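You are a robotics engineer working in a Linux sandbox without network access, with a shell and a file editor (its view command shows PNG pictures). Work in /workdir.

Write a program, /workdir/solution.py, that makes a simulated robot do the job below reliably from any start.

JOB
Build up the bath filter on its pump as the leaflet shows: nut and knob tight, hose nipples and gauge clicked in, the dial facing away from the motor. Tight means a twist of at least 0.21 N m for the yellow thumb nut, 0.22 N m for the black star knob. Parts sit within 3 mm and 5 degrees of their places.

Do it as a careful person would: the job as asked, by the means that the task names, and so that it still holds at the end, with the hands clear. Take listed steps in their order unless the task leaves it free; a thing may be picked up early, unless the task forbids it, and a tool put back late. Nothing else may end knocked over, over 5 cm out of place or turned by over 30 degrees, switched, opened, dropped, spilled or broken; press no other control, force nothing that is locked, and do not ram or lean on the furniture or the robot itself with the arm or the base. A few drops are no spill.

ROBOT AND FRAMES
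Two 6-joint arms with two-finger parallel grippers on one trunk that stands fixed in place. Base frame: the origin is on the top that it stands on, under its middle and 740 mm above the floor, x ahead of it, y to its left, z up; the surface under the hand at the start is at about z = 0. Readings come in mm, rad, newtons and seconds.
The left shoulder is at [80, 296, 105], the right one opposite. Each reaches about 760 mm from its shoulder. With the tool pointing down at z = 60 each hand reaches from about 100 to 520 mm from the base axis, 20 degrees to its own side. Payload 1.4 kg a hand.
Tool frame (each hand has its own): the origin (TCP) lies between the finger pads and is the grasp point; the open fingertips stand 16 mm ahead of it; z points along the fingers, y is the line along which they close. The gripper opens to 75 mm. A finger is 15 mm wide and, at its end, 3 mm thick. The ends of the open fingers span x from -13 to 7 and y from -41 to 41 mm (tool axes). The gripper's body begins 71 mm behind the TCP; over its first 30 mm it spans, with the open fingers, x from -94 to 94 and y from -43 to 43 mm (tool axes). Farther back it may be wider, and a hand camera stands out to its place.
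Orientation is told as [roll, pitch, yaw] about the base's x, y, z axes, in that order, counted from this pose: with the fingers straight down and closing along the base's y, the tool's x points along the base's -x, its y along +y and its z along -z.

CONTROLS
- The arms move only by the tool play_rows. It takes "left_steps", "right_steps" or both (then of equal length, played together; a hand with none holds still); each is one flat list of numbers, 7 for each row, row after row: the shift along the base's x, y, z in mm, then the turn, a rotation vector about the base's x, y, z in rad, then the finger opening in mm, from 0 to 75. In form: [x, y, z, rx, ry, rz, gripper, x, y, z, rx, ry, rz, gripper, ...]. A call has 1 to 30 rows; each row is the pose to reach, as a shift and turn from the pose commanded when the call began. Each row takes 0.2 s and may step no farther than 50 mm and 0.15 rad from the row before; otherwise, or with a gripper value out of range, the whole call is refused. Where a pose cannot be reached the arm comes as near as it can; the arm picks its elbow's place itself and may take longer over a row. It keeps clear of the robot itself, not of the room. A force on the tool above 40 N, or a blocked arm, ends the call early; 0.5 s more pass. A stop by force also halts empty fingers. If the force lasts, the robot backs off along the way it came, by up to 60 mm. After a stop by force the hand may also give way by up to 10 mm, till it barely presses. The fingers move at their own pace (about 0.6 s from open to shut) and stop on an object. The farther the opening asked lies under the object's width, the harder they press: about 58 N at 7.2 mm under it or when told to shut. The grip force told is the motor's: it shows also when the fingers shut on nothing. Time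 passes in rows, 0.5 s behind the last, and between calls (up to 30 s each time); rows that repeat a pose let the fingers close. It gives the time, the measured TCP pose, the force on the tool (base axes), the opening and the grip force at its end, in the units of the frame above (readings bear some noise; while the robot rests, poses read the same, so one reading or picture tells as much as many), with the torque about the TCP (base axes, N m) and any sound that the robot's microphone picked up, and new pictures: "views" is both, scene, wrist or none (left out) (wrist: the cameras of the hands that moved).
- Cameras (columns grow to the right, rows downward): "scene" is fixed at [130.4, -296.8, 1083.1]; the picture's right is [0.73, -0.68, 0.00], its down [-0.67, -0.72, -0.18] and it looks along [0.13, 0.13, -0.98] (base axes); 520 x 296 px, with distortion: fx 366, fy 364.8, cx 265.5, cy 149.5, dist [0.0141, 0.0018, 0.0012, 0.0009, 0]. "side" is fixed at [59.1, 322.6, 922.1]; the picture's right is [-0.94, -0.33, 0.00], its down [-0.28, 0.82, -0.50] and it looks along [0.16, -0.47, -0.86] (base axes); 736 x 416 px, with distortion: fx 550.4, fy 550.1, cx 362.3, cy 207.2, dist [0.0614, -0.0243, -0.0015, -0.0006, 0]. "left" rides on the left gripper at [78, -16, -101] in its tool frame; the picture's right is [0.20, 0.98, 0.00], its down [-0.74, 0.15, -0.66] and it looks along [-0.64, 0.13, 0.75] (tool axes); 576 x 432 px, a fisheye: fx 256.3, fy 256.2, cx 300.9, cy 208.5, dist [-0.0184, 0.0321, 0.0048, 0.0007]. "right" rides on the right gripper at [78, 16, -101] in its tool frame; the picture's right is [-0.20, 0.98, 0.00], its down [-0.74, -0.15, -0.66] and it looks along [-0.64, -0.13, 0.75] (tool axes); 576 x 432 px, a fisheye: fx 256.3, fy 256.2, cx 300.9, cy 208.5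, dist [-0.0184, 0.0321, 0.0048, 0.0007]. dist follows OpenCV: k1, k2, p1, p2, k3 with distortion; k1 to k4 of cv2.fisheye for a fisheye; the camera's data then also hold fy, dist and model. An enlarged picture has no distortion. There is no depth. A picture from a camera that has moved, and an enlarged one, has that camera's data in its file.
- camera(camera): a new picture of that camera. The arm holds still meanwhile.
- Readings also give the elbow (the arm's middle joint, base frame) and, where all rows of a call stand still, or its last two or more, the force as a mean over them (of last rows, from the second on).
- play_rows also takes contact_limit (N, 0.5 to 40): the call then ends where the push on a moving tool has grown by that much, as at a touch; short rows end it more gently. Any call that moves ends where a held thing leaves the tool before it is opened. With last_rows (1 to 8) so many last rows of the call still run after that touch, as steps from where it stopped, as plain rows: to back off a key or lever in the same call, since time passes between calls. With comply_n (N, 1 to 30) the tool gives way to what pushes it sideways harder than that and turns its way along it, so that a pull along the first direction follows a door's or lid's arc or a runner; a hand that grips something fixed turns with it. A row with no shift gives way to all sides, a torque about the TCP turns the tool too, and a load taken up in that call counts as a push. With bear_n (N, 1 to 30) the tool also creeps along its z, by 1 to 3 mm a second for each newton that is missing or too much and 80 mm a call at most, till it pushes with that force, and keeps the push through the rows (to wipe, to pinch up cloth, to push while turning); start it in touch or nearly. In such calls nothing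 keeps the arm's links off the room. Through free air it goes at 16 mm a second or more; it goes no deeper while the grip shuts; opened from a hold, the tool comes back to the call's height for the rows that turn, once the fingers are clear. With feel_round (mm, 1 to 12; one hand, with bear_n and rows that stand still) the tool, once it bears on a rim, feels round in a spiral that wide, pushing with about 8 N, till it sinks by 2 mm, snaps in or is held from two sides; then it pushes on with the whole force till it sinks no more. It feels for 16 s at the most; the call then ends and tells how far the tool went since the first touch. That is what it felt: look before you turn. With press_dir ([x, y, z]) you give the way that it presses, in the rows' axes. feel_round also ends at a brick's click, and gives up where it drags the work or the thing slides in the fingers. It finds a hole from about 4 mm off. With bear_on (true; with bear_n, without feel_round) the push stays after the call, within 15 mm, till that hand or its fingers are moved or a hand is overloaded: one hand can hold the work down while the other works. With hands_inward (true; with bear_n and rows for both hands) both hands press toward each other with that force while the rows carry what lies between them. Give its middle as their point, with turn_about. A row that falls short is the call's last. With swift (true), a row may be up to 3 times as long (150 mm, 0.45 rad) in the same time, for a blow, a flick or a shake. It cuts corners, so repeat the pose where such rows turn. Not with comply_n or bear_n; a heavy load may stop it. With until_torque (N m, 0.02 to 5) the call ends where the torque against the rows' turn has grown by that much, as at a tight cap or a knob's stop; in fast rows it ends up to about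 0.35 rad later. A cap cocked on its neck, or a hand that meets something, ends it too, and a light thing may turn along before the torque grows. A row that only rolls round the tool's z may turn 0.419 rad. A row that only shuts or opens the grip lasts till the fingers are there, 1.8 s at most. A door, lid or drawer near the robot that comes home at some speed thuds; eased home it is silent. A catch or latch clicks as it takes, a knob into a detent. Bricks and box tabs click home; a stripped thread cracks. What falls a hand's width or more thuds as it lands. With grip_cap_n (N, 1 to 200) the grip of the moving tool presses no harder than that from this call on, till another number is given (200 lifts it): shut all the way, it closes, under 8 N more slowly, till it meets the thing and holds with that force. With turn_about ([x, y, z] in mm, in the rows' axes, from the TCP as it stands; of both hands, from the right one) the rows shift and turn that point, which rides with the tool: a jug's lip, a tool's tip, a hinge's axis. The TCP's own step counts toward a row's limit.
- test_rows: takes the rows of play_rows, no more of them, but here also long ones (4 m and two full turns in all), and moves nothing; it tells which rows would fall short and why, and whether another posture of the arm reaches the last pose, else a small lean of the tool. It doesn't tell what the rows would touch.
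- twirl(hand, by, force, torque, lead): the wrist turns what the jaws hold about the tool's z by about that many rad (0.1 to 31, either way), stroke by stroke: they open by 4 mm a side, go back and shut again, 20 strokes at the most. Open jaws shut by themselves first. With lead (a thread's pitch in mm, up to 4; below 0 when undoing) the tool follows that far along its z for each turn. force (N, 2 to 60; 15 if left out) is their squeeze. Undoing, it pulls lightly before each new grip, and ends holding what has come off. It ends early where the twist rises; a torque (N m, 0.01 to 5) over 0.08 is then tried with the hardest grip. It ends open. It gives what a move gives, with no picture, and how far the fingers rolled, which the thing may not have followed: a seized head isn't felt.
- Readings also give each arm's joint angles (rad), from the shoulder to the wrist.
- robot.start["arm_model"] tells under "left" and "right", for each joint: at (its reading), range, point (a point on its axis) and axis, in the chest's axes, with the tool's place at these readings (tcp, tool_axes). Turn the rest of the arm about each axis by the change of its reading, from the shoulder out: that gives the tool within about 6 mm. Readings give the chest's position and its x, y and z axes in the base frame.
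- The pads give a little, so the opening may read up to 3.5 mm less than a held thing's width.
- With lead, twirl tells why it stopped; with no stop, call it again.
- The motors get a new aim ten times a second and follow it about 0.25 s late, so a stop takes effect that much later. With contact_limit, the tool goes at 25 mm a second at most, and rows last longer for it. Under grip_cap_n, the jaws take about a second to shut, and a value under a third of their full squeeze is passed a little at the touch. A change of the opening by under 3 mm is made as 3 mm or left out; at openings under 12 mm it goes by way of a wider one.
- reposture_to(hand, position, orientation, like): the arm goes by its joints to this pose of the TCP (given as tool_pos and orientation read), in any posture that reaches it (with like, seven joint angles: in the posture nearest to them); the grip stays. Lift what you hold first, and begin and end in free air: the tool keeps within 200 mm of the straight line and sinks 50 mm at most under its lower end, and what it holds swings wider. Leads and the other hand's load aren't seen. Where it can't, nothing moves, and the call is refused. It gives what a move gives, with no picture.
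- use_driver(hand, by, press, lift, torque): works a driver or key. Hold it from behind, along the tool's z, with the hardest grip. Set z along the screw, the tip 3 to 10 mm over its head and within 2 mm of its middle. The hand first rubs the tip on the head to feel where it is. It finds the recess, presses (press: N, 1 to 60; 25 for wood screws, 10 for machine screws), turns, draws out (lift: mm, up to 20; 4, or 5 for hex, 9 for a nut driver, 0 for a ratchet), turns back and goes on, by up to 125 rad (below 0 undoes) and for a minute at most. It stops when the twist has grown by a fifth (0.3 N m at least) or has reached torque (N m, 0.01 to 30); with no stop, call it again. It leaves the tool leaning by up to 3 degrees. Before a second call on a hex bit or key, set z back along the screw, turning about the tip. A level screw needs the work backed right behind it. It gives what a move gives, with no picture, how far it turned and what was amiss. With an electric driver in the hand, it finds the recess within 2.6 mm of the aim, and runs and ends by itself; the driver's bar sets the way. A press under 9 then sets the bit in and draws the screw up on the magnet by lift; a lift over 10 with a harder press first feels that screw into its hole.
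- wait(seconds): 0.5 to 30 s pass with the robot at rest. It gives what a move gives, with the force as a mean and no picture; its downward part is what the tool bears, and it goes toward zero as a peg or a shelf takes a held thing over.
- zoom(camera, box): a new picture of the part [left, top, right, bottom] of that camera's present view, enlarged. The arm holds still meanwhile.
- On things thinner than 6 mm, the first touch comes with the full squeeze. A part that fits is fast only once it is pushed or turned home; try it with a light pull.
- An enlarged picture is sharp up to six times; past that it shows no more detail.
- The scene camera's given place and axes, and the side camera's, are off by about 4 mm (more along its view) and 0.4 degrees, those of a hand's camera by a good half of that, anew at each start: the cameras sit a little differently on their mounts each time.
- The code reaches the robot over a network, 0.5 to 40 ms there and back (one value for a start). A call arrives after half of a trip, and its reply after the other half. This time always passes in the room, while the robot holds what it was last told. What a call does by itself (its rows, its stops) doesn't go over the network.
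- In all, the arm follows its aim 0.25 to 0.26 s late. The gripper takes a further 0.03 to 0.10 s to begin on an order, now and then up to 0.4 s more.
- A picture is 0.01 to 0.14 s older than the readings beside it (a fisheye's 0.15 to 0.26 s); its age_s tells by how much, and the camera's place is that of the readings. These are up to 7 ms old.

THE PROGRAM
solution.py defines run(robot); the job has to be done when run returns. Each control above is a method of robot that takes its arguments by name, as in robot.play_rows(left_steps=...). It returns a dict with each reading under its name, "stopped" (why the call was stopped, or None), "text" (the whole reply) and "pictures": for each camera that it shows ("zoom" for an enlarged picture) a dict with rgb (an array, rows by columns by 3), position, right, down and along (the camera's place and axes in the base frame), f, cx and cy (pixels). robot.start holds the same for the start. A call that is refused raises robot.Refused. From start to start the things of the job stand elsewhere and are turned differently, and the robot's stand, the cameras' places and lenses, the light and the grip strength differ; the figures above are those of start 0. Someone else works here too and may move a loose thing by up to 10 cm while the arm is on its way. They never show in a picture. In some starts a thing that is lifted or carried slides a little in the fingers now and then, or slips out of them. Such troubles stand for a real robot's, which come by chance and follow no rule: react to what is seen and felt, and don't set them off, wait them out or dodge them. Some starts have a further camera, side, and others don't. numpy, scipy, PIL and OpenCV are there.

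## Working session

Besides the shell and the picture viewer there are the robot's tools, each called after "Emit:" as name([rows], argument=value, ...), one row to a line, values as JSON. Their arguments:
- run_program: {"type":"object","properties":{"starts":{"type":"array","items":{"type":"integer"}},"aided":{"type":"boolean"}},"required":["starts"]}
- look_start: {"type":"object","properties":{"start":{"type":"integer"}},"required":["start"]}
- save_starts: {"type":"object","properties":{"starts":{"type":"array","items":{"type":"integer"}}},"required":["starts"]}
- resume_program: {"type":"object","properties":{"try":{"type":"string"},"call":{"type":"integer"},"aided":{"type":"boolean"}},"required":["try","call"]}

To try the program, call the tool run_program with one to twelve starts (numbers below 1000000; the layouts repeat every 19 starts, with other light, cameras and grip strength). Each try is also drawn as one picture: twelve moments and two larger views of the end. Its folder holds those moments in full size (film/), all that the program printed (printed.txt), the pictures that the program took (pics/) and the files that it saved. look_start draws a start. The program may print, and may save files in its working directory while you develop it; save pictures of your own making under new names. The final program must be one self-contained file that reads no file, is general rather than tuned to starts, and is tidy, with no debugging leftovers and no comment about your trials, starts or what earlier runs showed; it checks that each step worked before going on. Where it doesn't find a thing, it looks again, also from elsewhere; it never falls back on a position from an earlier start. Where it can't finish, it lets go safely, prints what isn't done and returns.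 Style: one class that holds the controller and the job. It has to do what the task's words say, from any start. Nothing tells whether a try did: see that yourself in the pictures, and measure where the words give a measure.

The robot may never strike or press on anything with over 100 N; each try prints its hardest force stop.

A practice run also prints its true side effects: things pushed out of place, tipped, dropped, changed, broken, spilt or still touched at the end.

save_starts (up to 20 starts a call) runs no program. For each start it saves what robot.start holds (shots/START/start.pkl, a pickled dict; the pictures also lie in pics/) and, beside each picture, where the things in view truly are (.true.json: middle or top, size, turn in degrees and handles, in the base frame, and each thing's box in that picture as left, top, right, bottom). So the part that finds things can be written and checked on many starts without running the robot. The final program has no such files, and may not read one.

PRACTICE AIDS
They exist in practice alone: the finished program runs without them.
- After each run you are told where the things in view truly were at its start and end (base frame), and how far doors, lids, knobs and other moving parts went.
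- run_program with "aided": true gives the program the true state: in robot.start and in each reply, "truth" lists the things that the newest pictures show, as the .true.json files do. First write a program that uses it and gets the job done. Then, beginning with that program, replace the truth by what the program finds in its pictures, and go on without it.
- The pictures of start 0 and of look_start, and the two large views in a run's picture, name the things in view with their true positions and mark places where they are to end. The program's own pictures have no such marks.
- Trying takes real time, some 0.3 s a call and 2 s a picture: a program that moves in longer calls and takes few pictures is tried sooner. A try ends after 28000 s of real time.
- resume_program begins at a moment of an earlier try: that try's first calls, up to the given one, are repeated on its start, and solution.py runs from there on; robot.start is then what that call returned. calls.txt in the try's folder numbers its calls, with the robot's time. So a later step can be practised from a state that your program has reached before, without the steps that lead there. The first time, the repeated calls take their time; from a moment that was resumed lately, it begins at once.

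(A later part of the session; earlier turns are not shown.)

Emit:
run_program(starts=[57,58,59,60,62,63,121,66,67,71,74,75])

```text
start 57: the program ran to its end; ended at 1205 s after 728 calls; force stops 0; side effects: none; picture: runs/032_start57/film.png
truly, at the start (base frame, mm): blue filter grid middle [235.0, 155.0, 4.0], turned -136.0 degrees; white filter disc middle [275.0, 73.0, 4.0], turned 167.0 degrees; blue filter grid middle [213.0, -229.0, 4.0], turned -59.0 degrees; black carbon disc middle [104.0, -37.0, 4.0], turned -87.0 degrees; blue filter grid middle [120.0, -129.0, 4.0], turned 117.0 degrees; steel press plate middle [119.0, 62.0, 4.0], turned 55.0 degrees; clear filter sleeve middle [332.0, -204.0, 40.0], turned 79.0 degrees; grey filter lid middle [698.0, -182.0, 7.0], turned -46.0 degrees; yellow thumb nut middle [362.0, -64.0, 7.0], turned -63.0 degrees; black star knob middle [421.0, -169.0, 15.0], turned 26.0 degrees; red hose nipple middle [460.0, -231.0, 9.0], turned 123.0 degrees; blue hose nipple middle [378.0, -275.0, 9.0], turned -44.0 degrees; pressure gauge middle [402.0, -340.0, 10.0], turned 56.0 degrees; fittings holder middle [518.0, -337.0, 12.0], turned -45.0 degrees; filter leaflet middle [526.0, 59.0, 133.0], turned -49.0 degrees; green lens middle [665.0, -414.0, 23.0], turned -45.0 degrees
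truly, at the end (base frame, mm): blue filter grid middle [271.0, -82.0, 60.0], turned -162.0 degrees; white filter disc middle [271.0, -82.0, 68.0], turned 158.0 degrees; blue filter grid middle [271.0, -83.0, 92.0], turned 7.0 degrees; black carbon disc middle [270.0, -83.0, 84.0], turned -176.0 degrees; blue filter grid middle [270.0, -83.0, 76.0], turned 158.0 degrees; steel press plate middle [271.0, -82.0, 100.0], turned 127.0 degrees; clear filter sleeve middle [271.0, -83.0, 90.0], turned 152.0 degrees; grey filter lid middle [270.0, -83.0, 131.0], turned -4.0 degrees; yellow thumb nut middle [271.0, -83.0, 111.0], turned -143.0 degrees; black star knob middle [271.0, -83.0, 152.0], turned 27.0 degrees; red hose nipple middle [243.0, -25.0, 62.0], turned 42.0 degrees; blue hose nipple middle [214.0, -55.0, 62.0], turned 65.0 degrees; pressure gauge middle [315.0, -127.0, 68.0], turned -45.0 degrees; fittings holder middle [518.0, -337.0, 12.0], turned -45.0 degrees; filter leaflet middle [526.0, 59.0, 133.0], turned -49.0 degrees
left: 0 real 2359 s

start 58: the program ran to its end; ended at 1122 s after 732 calls; force stops 0; side effects: none; picture: runs/032_start58/film.png
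truly, at the start (base frame, mm): blue filter grid middle [439.0, 563.0, 4.0], turned -37.0 degrees; white filter disc middle [332.0, 427.0, 4.0], turned -105.0 degrees; blue filter grid middle [241.0, 237.0, 4.0], turned 12.0 degrees; black carbon disc middle [240.0, 331.0, 4.0], turned 163.0 degrees; blue filter grid middle [402.0, 294.0, 4.0], turned -72.0 degrees; steel press plate middle [242.0, 138.0, 4.0], turned -64.0 degrees; clear filter sleeve middle [440.0, 60.0, 40.0], turned 108.0 degrees; grey filter lid middle [489.0, -78.0, 7.0], turned -159.0 degrees; yellow thumb nut middle [399.0, -28.0, 7.0], turned -34.0 degrees; black star knob middle [109.0, 91.0, 15.0], turned 21.0 degrees; red hose nipple middle [238.0, 39.0, 9.0], turned -161.0 degrees; blue hose nipple middle [318.0, 25.0, 9.0], turned -140.0 degrees; pressure gauge middle [168.0, -201.0, 10.0], turned -9.0 degrees; green lens middle [378.0, -363.0, 23.0], turned -90.0 degrees; fittings holder middle [328.0, -205.0, 12.0], turned -90.0 degrees; lens board middle [333.0, -405.0, 11.0], turned -90.0 degrees
truly, at the end (base frame, mm): blue filter grid middle [333.0, 149.0, 60.0], turned -109.0 degrees; white filter disc middle [333.0, 150.0, 68.0], turned -163.0 degrees; blue filter grid middle [333.0, 151.0, 92.0], turned -11.0 degrees; black carbon disc middle [334.0, 150.0, 84.0], turned 77.0 degrees; blue filter grid middle [333.0, 150.0, 76.0], turned -95.0 degrees; steel press plate middle [333.0, 150.0, 100.0], turned -66.0 degrees; clear filter sleeve middle [333.0, 150.0, 90.0], turned 147.0 degrees; grey filter lid middle [333.0, 150.0, 131.0], turned -145.0 degrees; yellow thumb nut middle [333.0, 150.0, 111.0], turned -92.0 degrees; black star knob middle [333.0, 150.0, 152.0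], turned 11.0 degrees; red hose nipple middle [354.0, 210.0, 62.0], turned 101.0 degrees; blue hose nipple middle [312.0, 210.0, 62.0], turned 28.0 degrees; pressure gauge middle [333.0, 88.0, 68.0], turned -90.0 degrees; spectacle frame middle [297.0, -405.0, 24.0], turned -90.0 degrees; fittings holder middle [328.0, -205.0, 12.0], turned -90.0 degrees; green lens middle [378.0, -363.0, 23.0], turned -90.0 degrees
sleeve: the sleeve is not where it was
left: 0 real 2203 s

start 59: the program ran to its end; ended at 1112 s after 696 calls; force stops 0; side effects: none; picture: runs/032_start59/film.png
truly, at the start (base frame, mm): blue filter grid middle [193.0, -185.0, 4.0], turned -25.0 degrees; white filter disc middle [371.0, 39.0, 4.0], turned 89.0 degrees; blue filter grid middle [152.0, -108.0, 4.0], turned -161.0 degrees; black carbon disc middle [386.0, -72.0, 4.0], turned 5.0 degrees; blue filter grid middle [169.0, 67.0, 4.0], turned -136.0 degrees; steel press plate middle [314.0, 108.0, 4.0], turned 85.0 degrees; clear filter sleeve middle [326.0, -392.0, 40.0], turned 167.0 degrees; grey filter lid middle [91.0, -437.0, 7.0], turned -90.0 degrees; yellow thumb nut middle [149.0, -327.0, 7.0], turned 84.0 degrees; black star knob middle [193.0, -410.0, 15.0], turned 29.0 degrees; red hose nipple middle [49.0, -515.0, 9.0], turned -162.0 degrees; blue hose nipple middle [467.0, -500.0, 9.0], turned 34.0 degrees; pressure gauge middle [240.0, -628.0, 10.0], turned -176.0 degrees; filter leaflet middle [582.0, -180.0, 133.0], turned -89.0 degrees; fittings holder middle [278.0, -555.0, 12.0], turned -90.0 degrees; green lens middle [328.0, -713.0, 23.0], turned -90.0 degrees
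truly, at the end (base frame, mm): blue filter grid middle [282.0, -200.0, 92.0], turned -3.0 degrees; white filter disc middle [283.0, -200.0, 68.0], turned 50.0 degrees; blue filter grid middle [283.0, -200.0, 76.0], turned 172.0 degrees; black carbon disc middle [283.0, -200.0, 84.0], turned 4.0 degrees; blue filter grid middle [283.0, -200.0, 60.0], turned 165.0 degrees; steel press plate middle [282.0, -200.0, 100.0], turned 36.0 degrees; clear filter sleeve middle [283.0, -200.0, 90.0], turned -163.0 degrees; grey filter lid middle [283.0, -200.0, 131.0], turned -38.0 degrees; yellow thumb nut middle [283.0, -200.0, 111.0], turned 57.0 degrees; black star knob middle [283.0, -200.0, 152.0], turned 102.0 degrees; red hose nipple middle [304.0, -140.0, 62.0], turned 56.0 degrees; blue hose nipple middle [262.0, -140.0, 62.0], turned 120.0 degrees; pressure gauge middle [283.0, -262.0, 68.0], turned -90.0 degrees; fittings holder middle [278.0, -555.0, 12.0], turned -90.0 degrees; filter leaflet middle [582.0, -180.0, 133.0], turned -89.0 degrees
left: 0 real 2186 s

start 60: the program ran to its end; ended at 1490 s after 889 calls; force stops 0; side effects: none; picture: runs/032_start60/film.png
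truly, at the start (base frame, mm): blue filter grid middle [149.0, 512.0, 4.0], turned 116.0 degrees; white filter disc middle [219.0, 598.0, 4.0], turned -10.0 degrees; blue filter grid middle [309.0, 415.0, 4.0], turned -38.0 degrees; black carbon disc middle [211.0, 304.0, 4.0], turned 105.0 degrees; blue filter grid middle [396.0, 356.0, 4.0], turned -14.0 degrees; steel press plate middle [125.0, 418.0, 4.0], turned -35.0 degrees; clear filter sleeve middle [209.0, 189.0, 40.0], turned 115.0 degrees; grey filter lid middle [373.0, 3.0, 7.0], turned 121.0 degrees; yellow thumb nut middle [366.0, 268.0, 7.0], turned -26.0 degrees; black star knob middle [246.0, 38.0, 15.0], turned -92.0 degrees; red hose nipple middle [364.0, 133.0, 9.0], turned -48.0 degrees; blue hose nipple middle [186.0, 58.0, 9.0], turned 135.0 degrees; pressure gauge middle [91.0, 135.0, 10.0], turned -93.0 degrees; green lens middle [328.0, -313.0, 23.0], turned -90.0 degrees; green lens middle [328.0, -397.0, 23.0], turned -90.0 degrees; filter leaflet middle [559.0, 220.0, 133.0], turned -91.0 degrees
truly, at the end (base frame, mm): blue filter grid middle [282.0, 200.0, 92.0], turned 5.0 degrees; white filter disc middle [283.0, 200.0, 68.0], turned -95.0 degrees; blue filter grid middle [283.0, 200.0, 60.0], turned -90.0 degrees; black carbon disc middle [283.0, 199.0, 84.0], turned 149.0 degrees; blue filter grid middle [282.0, 200.0, 76.0], turned -31.0 degrees; clear filter sleeve middle [283.0, 200.0, 90.0], turned 94.0 degrees; grey filter lid middle [283.0, 200.0, 131.0], turned 123.0 degrees; yellow thumb nut middle [283.0, 200.0, 111.0], turned -113.0 degrees; black star knob middle [283.0, 200.0, 152.0], turned -88.0 degrees; red hose nipple middle [304.0, 260.0, 62.0], turned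 78.0 degrees; blue hose nipple middle [262.0, 260.0, 62.0], turned 121.0 degrees; pressure gauge middle [283.0, 138.0, 68.0], turned -90.0 degrees; spectacle frame middle [247.0, -355.0, 24.0], turned -90.0 degrees; green lens middle [328.0, -313.0, 23.0], turned -90.0 degrees; lens board middle [283.0, -355.0, 11.0], turned -90.0 degrees; green lens middle [328.0, -397.0, 23.0], turned -90.0 degrees
red nipple: the nipple is not where it was
red nipple: the nipple is not where it was
left: 0 real 2728 s

start 62: the program ran to its end; ended at 1156 s after 727 calls; force stops 0; side effects: none; picture: runs/032_start62/film.png
truly, at the start (base frame, mm): blue filter grid middle [140.0, 56.0, 4.0], turned -30.0 degrees; white filter disc middle [125.0, 184.0, 4.0], turned -10.0 degrees; blue filter grid middle [185.0, -99.0, 4.0], turned -16.0 degrees; black carbon disc middle [252.0, 101.0, 4.0], turned 58.0 degrees; blue filter grid middle [402.0, -77.0, 4.0], turned -94.0 degrees; steel press plate middle [296.0, 16.0, 4.0], turned 82.0 degrees; clear filter sleeve middle [305.0, -444.0, 40.0], turned 61.0 degrees; grey filter lid middle [192.0, -312.0, 7.0], turned 21.0 degrees; yellow thumb nut middle [386.0, -326.0, 7.0], turned 26.0 degrees; black star knob middle [174.0, -204.0, 15.0], turned -95.0 degrees; red hose nipple middle [117.0, -406.0, 9.0], turned 156.0 degrees; blue hose nipple middle [257.0, -380.0, 9.0], turned -116.0 degrees; pressure gauge middle [106.0, -537.0, 10.0], turned 122.0 degrees; filter leaflet middle [570.0, -192.0, 133.0], turned -87.0 degrees; fittings holder middle [278.0, -555.0, 12.0], turned -90.0 degrees; green lens middle [328.0, -713.0, 23.0], turned -90.0 degrees
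truly, at the end (base frame, mm): blue filter grid middle [282.0, -200.0, 60.0], turned -109.0 degrees; white filter disc middle [283.0, -200.0, 68.0], turned -127.0 degrees; blue filter grid middle [282.0, -200.0, 92.0], turned -77.0 degrees; black carbon disc middle [283.0, -201.0, 84.0], turned 13.0 degrees; blue filter grid middle [283.0, -200.0, 76.0], turned -74.0 degrees; steel press plate middle [283.0, -201.0, 100.0], turned 43.0 degrees; clear filter sleeve middle [283.0, -200.0, 90.0], turned 101.0 degrees; grey filter lid middle [282.0, -200.0, 131.0], turned 91.0 degrees; yellow thumb nut middle [283.0, -200.0, 111.0], turned -11.0 degrees; black star knob middle [283.0, -200.0, 152.0], turned -78.0 degrees; red hose nipple middle [304.0, -140.0, 62.0], turned 45.0 degrees; blue hose nipple middle [262.0, -140.0, 62.0], turned 85.0 degrees; pressure gauge middle [283.0, -262.0, 68.0], turned -90.0 degrees; fittings holder middle [278.0, -555.0, 12.0], turned -90.0 degrees; filter leaflet middle [570.0, -192.0, 133.0], turned -87.0 degrees
second blue grid: the disc is not where it was
left: 0 real 2302 s

start 63: the program ran to its end; ended at 1225 s after 748 calls; force stops 0; side effects: none; picture: runs/032_start63/film.png
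truly, at the start (base frame, mm): blue filter grid middle [373.0, 142.0, 4.0], turned -111.0 degrees; white filter disc middle [205.0, 157.0, 4.0], turned 179.0 degrees; blue filter grid middle [290.0, 88.0, 4.0], turned 126.0 degrees; black carbon disc middle [331.0, -44.0, 4.0], turned -154.0 degrees; blue filter grid middle [252.0, -175.0, 4.0], turned -42.0 degrees; steel press plate middle [171.0, 19.0, 4.0], turned 152.0 degrees; clear filter sleeve middle [440.0, -103.0, 40.0], turned -147.0 degrees; grey filter lid middle [163.0, -344.0, 7.0], turned 162.0 degrees; yellow thumb nut middle [474.0, -266.0, 7.0], turned 169.0 degrees; black star knob middle [312.0, -369.0, 15.0], turned -77.0 degrees; red hose nipple middle [362.0, -412.0, 9.0], turned -161.0 degrees; blue hose nipple middle [206.0, -246.0, 9.0], turned -9.0 degrees; pressure gauge middle [233.0, -617.0, 10.0], turned 83.0 degrees; filter leaflet middle [630.0, -227.0, 133.0], turned -91.0 degrees; fittings holder middle [328.0, -555.0, 12.0], turned -90.0 degrees; green lens middle [378.0, -713.0, 23.0], turned -90.0 degrees
truly, at the end (base frame, mm): blue filter grid middle [334.0, -200.0, 76.0], turned -146.0 degrees; white filter disc middle [333.0, -199.0, 68.0], turned 132.0 degrees; blue filter grid middle [333.0, -199.0, 60.0], turned 89.0 degrees; black carbon disc middle [333.0, -200.0, 84.0], turned -78.0 degrees; blue filter grid middle [334.0, -200.0, 92.0], turned -31.0 degrees; steel press plate middle [333.0, -200.0, 100.0], turned 93.0 degrees; clear filter sleeve middle [333.0, -200.0, 90.0], turned -149.0 degrees; grey filter lid middle [332.0, -200.0, 131.0], turned 179.0 degrees; yellow thumb nut middle [333.0, -200.0, 111.0], turned 101.0 degrees; black star knob middle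 [333.0, -200.0, 152.0], turned -68.0 degrees; red hose nipple middle [354.0, -140.0, 62.0], turned 66.0 degrees; blue hose nipple middle [312.0, -140.0, 62.0], turned 39.0 degrees; pressure gauge middle [333.0, -262.0, 68.0], turned -90.0 degrees; fittings holder middle [328.0, -555.0, 12.0], turned -90.0 degrees; filter leaflet middle [630.0, -227.0, 133.0], turned -91.0 degrees
carbon disc: the disc is not where it was
blue nipple: the nipple is not where it was
left: 0 real 2382 s

start 121: the program ran to its end; ended at 1591 s after 826 calls; force stops 0; side effects: none; picture: runs/032_start121/film.png
truly, at the start (base frame, mm): blue filter grid middle [207.0, -108.0, 4.0], turned -51.0 degrees; white filter disc middle [-101.0, 144.0, 4.0], turned -6.0 degrees; blue filter grid middle [261.0, 143.0, 4.0], turned 122.0 degrees; black carbon disc middle [133.0, 138.0, 4.0], turned -75.0 degrees; blue filter grid middle [117.0, -78.0, 4.0], turned 72.0 degrees; steel press plate middle [27.0, 105.0, 4.0], turned -58.0 degrees; clear filter sleeve middle [383.0, -50.0, 40.0], turned -133.0 degrees; grey filter lid middle [626.0, -117.0, 7.0], turned 152.0 degrees; yellow thumb nut middle [223.0, -30.0, 7.0], turned 99.0 degrees; black star knob middle [395.0, 127.0, 15.0], turned 12.0 degrees; red hose nipple middle [474.0, 151.0, 9.0], turned 46.0 degrees; blue hose nipple middle [558.0, 117.0, 9.0], turned -145.0 degrees; pressure gauge middle [768.0, 232.0, 10.0], turned -152.0 degrees; filter leaflet middle [423.0, 339.0, 133.0], turned -4.0 degrees; fittings holder middle [705.0, 28.0, 12.0], turned 0.0 degrees
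truly, at the end (base frame, mm): blue filter grid middle [349.0, 34.0, 60.0], turned -22.0 degrees; white filter disc middle [351.0, 33.0, 68.0], turned 131.0 degrees; blue filter grid middle [350.0, 34.0, 76.0], turned 88.0 degrees; black carbon disc middle [351.0, 33.0, 84.0], turned -109.0 degrees; blue filter grid middle [349.0, 33.0, 92.0], turned 54.0 degrees; steel press plate middle [350.0, 32.0, 100.0], turned 46.0 degrees; clear filter sleeve middle [350.0, 33.0, 90.0], turned -143.0 degrees; grey filter lid middle [350.0, 33.0, 131.0], turned -159.0 degrees; yellow thumb nut middle [350.0, 33.0, 111.0], turned 30.0 degrees; black star knob middle [350.0, 33.0, 152.0], turned -28.0 degrees; red hose nipple middle [290.0, 54.0, 62.0], turned 154.0 degrees; blue hose nipple middle [290.0, 12.0, 62.0], turned -151.0 degrees; pressure gauge middle [412.0, 33.0, 68.0], turned 0.0 degrees; filter leaflet middle [423.0, 339.0, 133.0], turned -4.0 degrees
white disc: there is no clear way for the left arm
white disc: there is no clear way for the left arm
white disc: there is no clear way for the left arm
white disc: there is no clear way for the left arm
sleeve: the sleeve is not where it was
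left: 0 real 4011 s

start 66: the program ran to its end; ended at 1144 s after 708 calls; force stops 0; side effects: none; picture: runs/032_start66/film.png
truly, at the start (base frame, mm): blue filter grid middle [172.0, 104.0, 4.0], turned 178.0 degrees; white filter disc middle [229.0, -40.0, 4.0], turned 97.0 degrees; blue filter grid middle [258.0, -157.0, 4.0], turned -98.0 degrees; black carbon disc middle [284.0, 58.0, 4.0], turned 176.0 degrees; blue filter grid middle [491.0, 45.0, 4.0], turned 35.0 degrees; steel press plate middle [156.0, -148.0, 4.0], turned 0.0 degrees; clear filter sleeve middle [416.0, -282.0, 40.0], turned 85.0 degrees; grey filter lid middle [282.0, -363.0, 7.0], turned -85.0 degrees; yellow thumb nut middle [476.0, -148.0, 7.0], turned -67.0 degrees; black star knob middle [198.0, -356.0, 15.0], turned 110.0 degrees; red hose nipple middle [370.0, -427.0, 9.0], turned 87.0 degrees; blue hose nipple middle [86.0, -536.0, 9.0], turned -180.0 degrees; pressure gauge middle [235.0, -482.0, 10.0], turned -94.0 degrees; filter leaflet middle [616.0, -252.0, 133.0], turned -91.0 degrees; fittings holder middle [328.0, -555.0, 12.0], turned -90.0 degrees; green lens middle [378.0, -713.0, 23.0], turned -90.0 degrees
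truly, at the end (base frame, mm): blue filter grid middle [333.0, -200.0, 76.0], turned 121.0 degrees; white filter disc middle [334.0, -200.0, 68.0], turned 53.0 degrees; blue filter grid middle [333.0, -200.0, 92.0], turned -77.0 degrees; black carbon disc middle [333.0, -201.0, 84.0], turned 138.0 degrees; blue filter grid middle [333.0, -201.0, 60.0], turned 18.0 degrees; steel press plate middle [333.0, -200.0, 100.0], turned 1.0 degrees; clear filter sleeve middle [333.0, -200.0, 90.0], turned 96.0 degrees; grey filter lid middle [333.0, -200.0, 131.0], turned -24.0 degrees; yellow thumb nut middle [333.0, -200.0, 111.0], turned -157.0 degrees; black star knob middle [333.0, -200.0, 152.0], turned 51.0 degrees; red hose nipple middle [354.0, -140.0, 62.0], turned 52.0 degrees; blue hose nipple middle [312.0, -140.0, 62.0], turned 167.0 degrees; pressure gauge middle [333.0, -262.0, 68.0], turned -91.0 degrees; fittings holder middle [328.0, -555.0, 12.0], turned -90.0 degrees; filter leaflet middle [616.0, -252.0, 133.0], turned -91.0 degrees
left: 0 real 2351 s

start 67: the program ran to its end; ended at 1258 s after 799 calls; force stops 0; side effects: none; picture: runs/032_start67/film.png
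truly, at the start (base frame, mm): blue filter grid middle [149.0, 257.0, 4.0], turned 127.0 degrees; white filter disc middle [158.0, 365.0, 4.0], turned -43.0 degrees; blue filter grid middle [125.0, 145.0, 4.0], turned -77.0 degrees; black carbon disc middle [461.0, 224.0, 4.0], turned 16.0 degrees; blue filter grid middle [406.0, 460.0, 4.0], turned 78.0 degrees; steel press plate middle [425.0, 365.0, 4.0], turned -56.0 degrees; clear filter sleeve middle [445.0, -6.0, 40.0], turned 23.0 degrees; grey filter lid middle [102.0, 53.0, 7.0], turned 96.0 degrees; yellow thumb nut middle [315.0, 307.0, 7.0], turned 99.0 degrees; black star knob middle [173.0, -189.0, 15.0], turned 137.0 degrees; red hose nipple middle [256.0, 59.0, 9.0], turned 49.0 degrees; blue hose nipple middle [275.0, 129.0, 9.0], turned -108.0 degrees; pressure gauge middle [416.0, 95.0, 10.0], turned 105.0 degrees; green lens middle [378.0, -363.0, 23.0], turned -90.0 degrees; fittings holder middle [328.0, -205.0, 12.0], turned -90.0 degrees; lens board middle [333.0, -405.0, 11.0], turned -90.0 degrees
truly, at the end (base frame, mm): blue filter grid middle [332.0, 150.0, 92.0], turned -13.0 degrees; white filter disc middle [332.0, 150.0, 68.0], turned -96.0 degrees; blue filter grid middle [333.0, 150.0, 76.0], turned -69.0 degrees; black carbon disc middle [332.0, 150.0, 84.0], turned 64.0 degrees; blue filter grid middle [334.0, 150.0, 60.0], turned 15.0 degrees; steel press plate middle [333.0, 149.0, 100.0], turned -93.0 degrees; clear filter sleeve middle [333.0, 150.0, 90.0], turned 34.0 degrees; grey filter lid middle [333.0, 150.0, 131.0], turned -154.0 degrees; yellow thumb nut middle [333.0, 150.0, 111.0], turned 17.0 degrees; black star knob middle [333.0, 150.0, 152.0], turned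 152.0 degrees; red hose nipple middle [354.0, 210.0, 62.0], turned 100.0 degrees; blue hose nipple middle [312.0, 210.0, 62.0], turned 66.0 degrees; pressure gauge middle [333.0, 88.0, 68.0], turned -90.0 degrees; spectacle frame middle [297.0, -405.0, 24.0], turned -90.0 degrees; fittings holder middle [328.0, -205.0, 12.0], turned -90.0 degrees; green lens middle [378.0, -363.0, 23.0], turned -90.0 degrees
steel plate: the disc is not held
left: 0 real 2505 s

start 71: the program ran to its end; ended at 1231 s after 757 calls; force stops 0; side effects: none; picture: runs/032_start71/film.png
truly, at the start (base frame, mm): blue filter grid middle [134.0, 142.0, 4.0], turned -180.0 degrees; white filter disc middle [382.0, 89.0, 4.0], turned -81.0 degrees; blue filter grid middle [231.0, 44.0, 4.0], turned 98.0 degrees; black carbon disc middle [479.0, 172.0, 4.0], turned 64.0 degrees; blue filter grid middle [307.0, 109.0, 4.0], turned 158.0 degrees; steel press plate middle [209.0, -93.0, 4.0], turned -72.0 degrees; clear filter sleeve middle [197.0, -240.0, 40.0], turned -174.0 degrees; grey filter lid middle [353.0, -314.0, 7.0], turned 43.0 degrees; yellow thumb nut middle [174.0, -169.0, 7.0], turned -84.0 degrees; black star knob middle [296.0, -423.0, 15.0], turned 114.0 degrees; red hose nipple middle [126.0, -375.0, 9.0], turned 144.0 degrees; blue hose nipple middle [137.0, -441.0, 9.0], turned 70.0 degrees; pressure gauge middle [418.0, -475.0, 10.0], turned -120.0 degrees; filter leaflet middle [543.0, -189.0, 133.0], turned -90.0 degrees; fittings holder middle [278.0, -555.0, 12.0], turned -90.0 degrees; green lens middle [328.0, -713.0, 23.0], turned -90.0 degrees
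truly, at the end (base frame, mm): blue filter grid middle [283.0, -200.0, 92.0], turned 84.0 degrees; white filter disc middle [284.0, -200.0, 68.0], turned -124.0 degrees; blue filter grid middle [283.0, -200.0, 60.0], turned 40.0 degrees; black carbon disc middle [284.0, -200.0, 84.0], turned -21.0 degrees; blue filter grid middle [283.0, -200.0, 76.0], turned 112.0 degrees; steel press plate middle [283.0, -200.0, 100.0], turned -72.0 degrees; clear filter sleeve middle [283.0, -200.0, 90.0], turned -146.0 degrees; grey filter lid middle [282.0, -200.0, 131.0], turned 72.0 degrees; yellow thumb nut middle [283.0, -200.0, 111.0], turned -91.0 degrees; black star knob middle [283.0, -200.0, 152.0], turned 140.0 degrees; red hose nipple middle [304.0, -140.0, 62.0], turned 39.0 degrees; blue hose nipple middle [262.0, -140.0, 62.0], turned 139.0 degrees; pressure gauge middle [283.0, -262.0, 68.0], turned -90.0 degrees; fittings holder middle [278.0, -555.0, 12.0], turned -90.0 degrees; filter leaflet middle [543.0, -189.0, 133.0], turned -90.0 degrees
first blue grid: the disc is not where it was
red nipple: the nipple is not where it was
left: 0 real 2394 s

start 74: the program ran to its end; ended at 1147 s after 757 calls; force stops 0; side effects: none; picture: runs/032_start74/film.png
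truly, at the start (base frame, mm): blue filter grid middle [281.0, 50.0, 4.0], turned 116.0 degrees; white filter disc middle [354.0, -116.0, 4.0], turned 67.0 degrees; blue filter grid middle [198.0, 197.0, 4.0], turned -86.0 degrees; black carbon disc middle [115.0, -93.0, 4.0], turned 151.0 degrees; blue filter grid middle [367.0, 127.0, 4.0], turned 177.0 degrees; steel press plate middle [306.0, -25.0, 4.0], turned 88.0 degrees; clear filter sleeve middle [357.0, -284.0, 40.0], turned -13.0 degrees; grey filter lid middle [262.0, -420.0, 7.0], turned -158.0 degrees; yellow thumb nut middle [62.0, -451.0, 7.0], turned -78.0 degrees; black star knob middle [477.0, -506.0, 15.0], turned 65.0 degrees; red hose nipple middle [167.0, -484.0, 9.0], turned -90.0 degrees; blue hose nipple middle [184.0, -386.0, 9.0], turned 163.0 degrees; pressure gauge middle [421.0, -594.0, 10.0], turned 96.0 degrees; fittings holder middle [278.0, -555.0, 12.0], turned -90.0 degrees; spectacle frame middle [247.0, -755.0, 24.0], turned -90.0 degrees; green lens middle [328.0, -713.0, 23.0], turned -90.0 degrees
truly, at the end (base frame, mm): blue filter grid middle [283.0, -199.0, 60.0], turned 76.0 degrees; white filter disc middle [283.0, -200.0, 68.0], turned 77.0 degrees; blue filter grid middle [283.0, -201.0, 92.0], turned -124.0 degrees; black carbon disc middle [283.0, -200.0, 84.0], turned 120.0 degrees; blue filter grid middle [283.0, -201.0, 76.0], turned 155.0 degrees; steel press plate middle [283.0, -200.0, 100.0], turned 68.0 degrees; clear filter sleeve middle [283.0, -200.0, 90.0], turned 16.0 degrees; grey filter lid middle [283.0, -200.0, 131.0], turned -118.0 degrees; yellow thumb nut middle [283.0, -200.0, 111.0], turned 73.0 degrees; black star knob middle [283.0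, -200.0, 152.0], turned 94.0 degrees; red hose nipple middle [304.0, -140.0, 62.0], turned 61.0 degrees; blue hose nipple middle [262.0, -140.0, 62.0], turned 158.0 degrees; pressure gauge middle [283.0, -262.0, 68.0], turned -90.0 degrees; fittings holder middle [278.0, -555.0, 12.0], turned -90.0 degrees; filter leaflet middle [570.0, -107.0, 133.0], turned -87.0 degrees
left: 0 real 2261 s

start 75: the program ran to its end; ended at 1574 s after 1111 calls; force stops 0; side effects: none; picture: runs/032_start75/film.png
truly, at the start (base frame, mm): blue filter grid middle [317.0, 501.0, 4.0], turned -136.0 degrees; white filter disc middle [228.0, 454.0, 4.0], turned 30.0 degrees; blue filter grid middle [398.0, 255.0, 4.0], turned 52.0 degrees; black carbon disc middle [272.0, 356.0, 4.0], turned 167.0 degrees; blue filter grid middle [71.0, 524.0, 4.0], turned 105.0 degrees; steel press plate middle [262.0, 654.0, 4.0], turned -105.0 degrees; clear filter sleeve middle [136.0, 98.0, 40.0], turned -15.0 degrees; grey filter lid middle [505.0, -117.0, 7.0], turned 129.0 degrees; yellow thumb nut middle [126.0, 186.0, 7.0], turned 177.0 degrees; black star knob middle [78.0, -137.0, 15.0], turned -179.0 degrees; red hose nipple middle [125.0, -202.0, 9.0], turned -86.0 degrees; blue hose nipple middle [25.0, 89.0, 9.0], turned -162.0 degrees; pressure gauge middle [274.0, 52.0, 10.0], turned 22.0 degrees; green lens middle [328.0, -313.0, 23.0], turned -90.0 degrees; green lens middle [328.0, -397.0, 23.0], turned -90.0 degrees; lens board middle [283.0, -355.0, 11.0], turned -90.0 degrees
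truly, at the end (base frame, mm): blue filter grid middle [283.0, 201.0, 60.0], turned 150.0 degrees; white filter disc middle [283.0, 200.0, 68.0], turned -56.0 degrees; blue filter grid middle [284.0, 200.0, 92.0], turned 122.0 degrees; black carbon disc middle [282.0, 200.0, 84.0], turned 169.0 degrees; blue filter grid middle [282.0, 200.0, 76.0], turned -32.0 degrees; steel press plate middle [282.0, 200.0, 100.0], turned -179.0 degrees; clear filter sleeve middle [283.0, 200.0, 90.0], turned 15.0 degrees; grey filter lid middle [505.0, -117.0, 7.0], turned 129.0 degrees; yellow thumb nut middle [283.0, 200.0, 111.0], turned 111.0 degrees; black star knob middle [78.0, -137.0, 15.0], turned -179.0 degrees; red hose nipple middle [125.0, -202.0, 9.0], turned -86.0 degrees; blue hose nipple middle [25.0, 89.0, 9.0], turned -162.0 degrees; pressure gauge middle [274.0, 52.0, 10.0], turned 22.0 degrees; spectacle frame middle [247.0, -355.0, 24.0], turned -90.0 degrees; green lens middle [328.0, -313.0, 23.0], turned -90.0 degrees; lens board middle [283.0, -355.0, 11.0], turned -90.0 degrees
lid: the lid is not where it was
lid: the lid is not to be seen
lid: the lid is not to be seen
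lid: the lid is not to be seen
lid: the lid is not to be seen
lid: the lid is not to be seen
Not done: lid, star knob, gauge, blue nipple, red nipple (the lid is not to be seen)
left: 5 real 3275 s
```

```bash
cd /workdir; grep -n '!!' runs/032_*/v.txt | cut -c1-200; echo; cat tools/part.sh; grep -n "lid" runs/032_start75/v.txt | head -60 | cut -c1-220
```

```text
runs/032_start121/v.txt:32:!! white disc: there is no clear way for the left arm
runs/032_start121/v.txt:33:!! white disc: there is no clear way for the left arm
runs/032_start121/v.txt:34:!! white disc: there is no clear way for the left arm
runs/032_start121/v.txt:37:!! white disc: there is no clear way for the left arm
runs/032_start121/v.txt:166:!! sleeve: the sleeve is not where it was
runs/032_start121/v.txt:361:!! left: 0 real 4011 s
runs/032_start57/v.txt:356:!! left: 0 real 2359 s
runs/032_start58/v.txt:150:!! sleeve: the sleeve is not where it was
runs/032_start58/v.txt:349:!! left: 0 real 2203 s
runs/032_start59/v.txt:351:!! left: 0 real 2186 s
runs/032_start60/v.txt:321:!! red nipple: the nipple is not where it was
runs/032_start60/v.txt:357:!! red nipple: the nipple is not where it was
runs/032_start60/v.txt:396:!! left: 0 real 2728 s
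runs/032_start62/v.txt:45:!! second blue grid: the disc is not where it was
runs/032_start62/v.txt:356:!! left: 0 real 2302 s
runs/032_start63/v.txt:60:!! carbon disc: the disc is not where it was
runs/032_start63/v.txt:276:!! blue nipple: the nipple is not where it was
runs/032_start63/v.txt:365:!! left: 0 real 2382 s
runs/032_start66/v.txt:346:!! left: 0 real 2351 s
runs/032_start67/v.txt:117:!! steel plate: the disc is not held
runs/032_start67/v.txt:365:!! left: 0 real 2505 s
runs/032_start71/v.txt:14:!! first blue grid: the disc is not where it was
runs/032_start71/v.txt:305:!! red nipple: the nipple is not where it was
runs/032_start71/v.txt:357:!! left: 0 real 2394 s
runs/032_start74/v.txt:391:!! left: 0 real 2261 s
runs/032_start75/v.txt:184:!! lid: the lid is not where it was
runs/032_start75/v.txt:214:!! lid: the lid is not to be seen
runs/032_start75/v.txt:242:!! lid: the lid is not to be seen
runs/032_start75/v.txt:272:!! lid: the lid is not to be seen
runs/032_start75/v.txt:300:!! lid: the lid is not to be seen
runs/032_start75/v.txt:328:!! lid: the lid is not to be seen
runs/032_start75/v.txt:329:!! Not done: lid, star knob, gauge, blue nipple, red nipple (the lid is not to be seen)
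runs/032_start75/v.txt:334:!! left: 5 real 3275 s

#!/bin/bash
# part.sh RUN 'step name' [lines]
awk -v s="$2" '/^== checkpoint/{p=index($0,s)>0} p' /workdir/runs/$1/v.txt | grep -v "^pump" | sed 's/ step \[/ [/; s/  */ /g; s/hand would fall short: //; s/(1 is at the shoulder)//' | cut -c1-${4:-150} | head -${3:-30}
153:== checkpoint 363 t=563.3 lid
163:parts blue nipple 28,82 1.05 h105 | dark gauge 275,47 1.03 h115 | red nipple 129,-206 0.79 h180 | dark knob 85,-137 0.75 | light lid 491,348 0.41
165:parts blue nipple 28,82 1.05 h105 | dark gauge 275,47 1.03 h115 | red nipple 129,-206 0.79 h180 | dark knob 85,-137 0.75 | light lid 491,348 0.41
167:parts blue nipple 28,82 1.05 h105 | dark gauge 275,47 1.03 h115 | red nipple 129,-206 0.79 h180 | dark knob 85,-137 0.75 | light lid 491,348 0.41
175:parts blue nipple 27,83 1.05 h104 | dark gauge 274,47 1.03 h114 | red nipple 128,-206 0.79 h179 | dark knob 84,-137 0.75 | light lid 491,348 0.41
177:parts blue nipple 27,83 1.05 h104 | dark gauge 274,47 1.03 h114 | red nipple 128,-206 0.79 h179 | dark knob 84,-137 0.75 | light lid 491,348 0.41
179:parts blue nipple 27,83 1.05 h104 | dark gauge 274,47 1.03 h114 | red nipple 128,-206 0.79 h179 | dark knob 84,-137 0.75 | light lid 491,348 0.41
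181:parts blue nipple 27,83 1.05 h104 | dark gauge 274,47 1.03 h114 | red nipple 128,-206 0.79 h179 | dark knob 84,-137 0.75 | light lid 491,348 0.41
182:PLAN lid [491.58 348.02] left lean 26 cost 1.3  (0.3s)
183:   [467] fit91 see_loose lid step [19.72 -4.34 -0.22] [-0.03  0.    0.41] sup 0.22 n 195 sur 1.7
184:!! lid: the lid is not where it was
214:!! lid: the lid is not to be seen
242:!! lid: the lid is not to be seen
272:!! lid: the lid is not to be seen
300:!! lid: the lid is not to be seen
328:!! lid: the lid is not to be seen
329:!! Not done: lid, star knob, gauge, blue nipple, red nipple (the lid is not to be seen)
```

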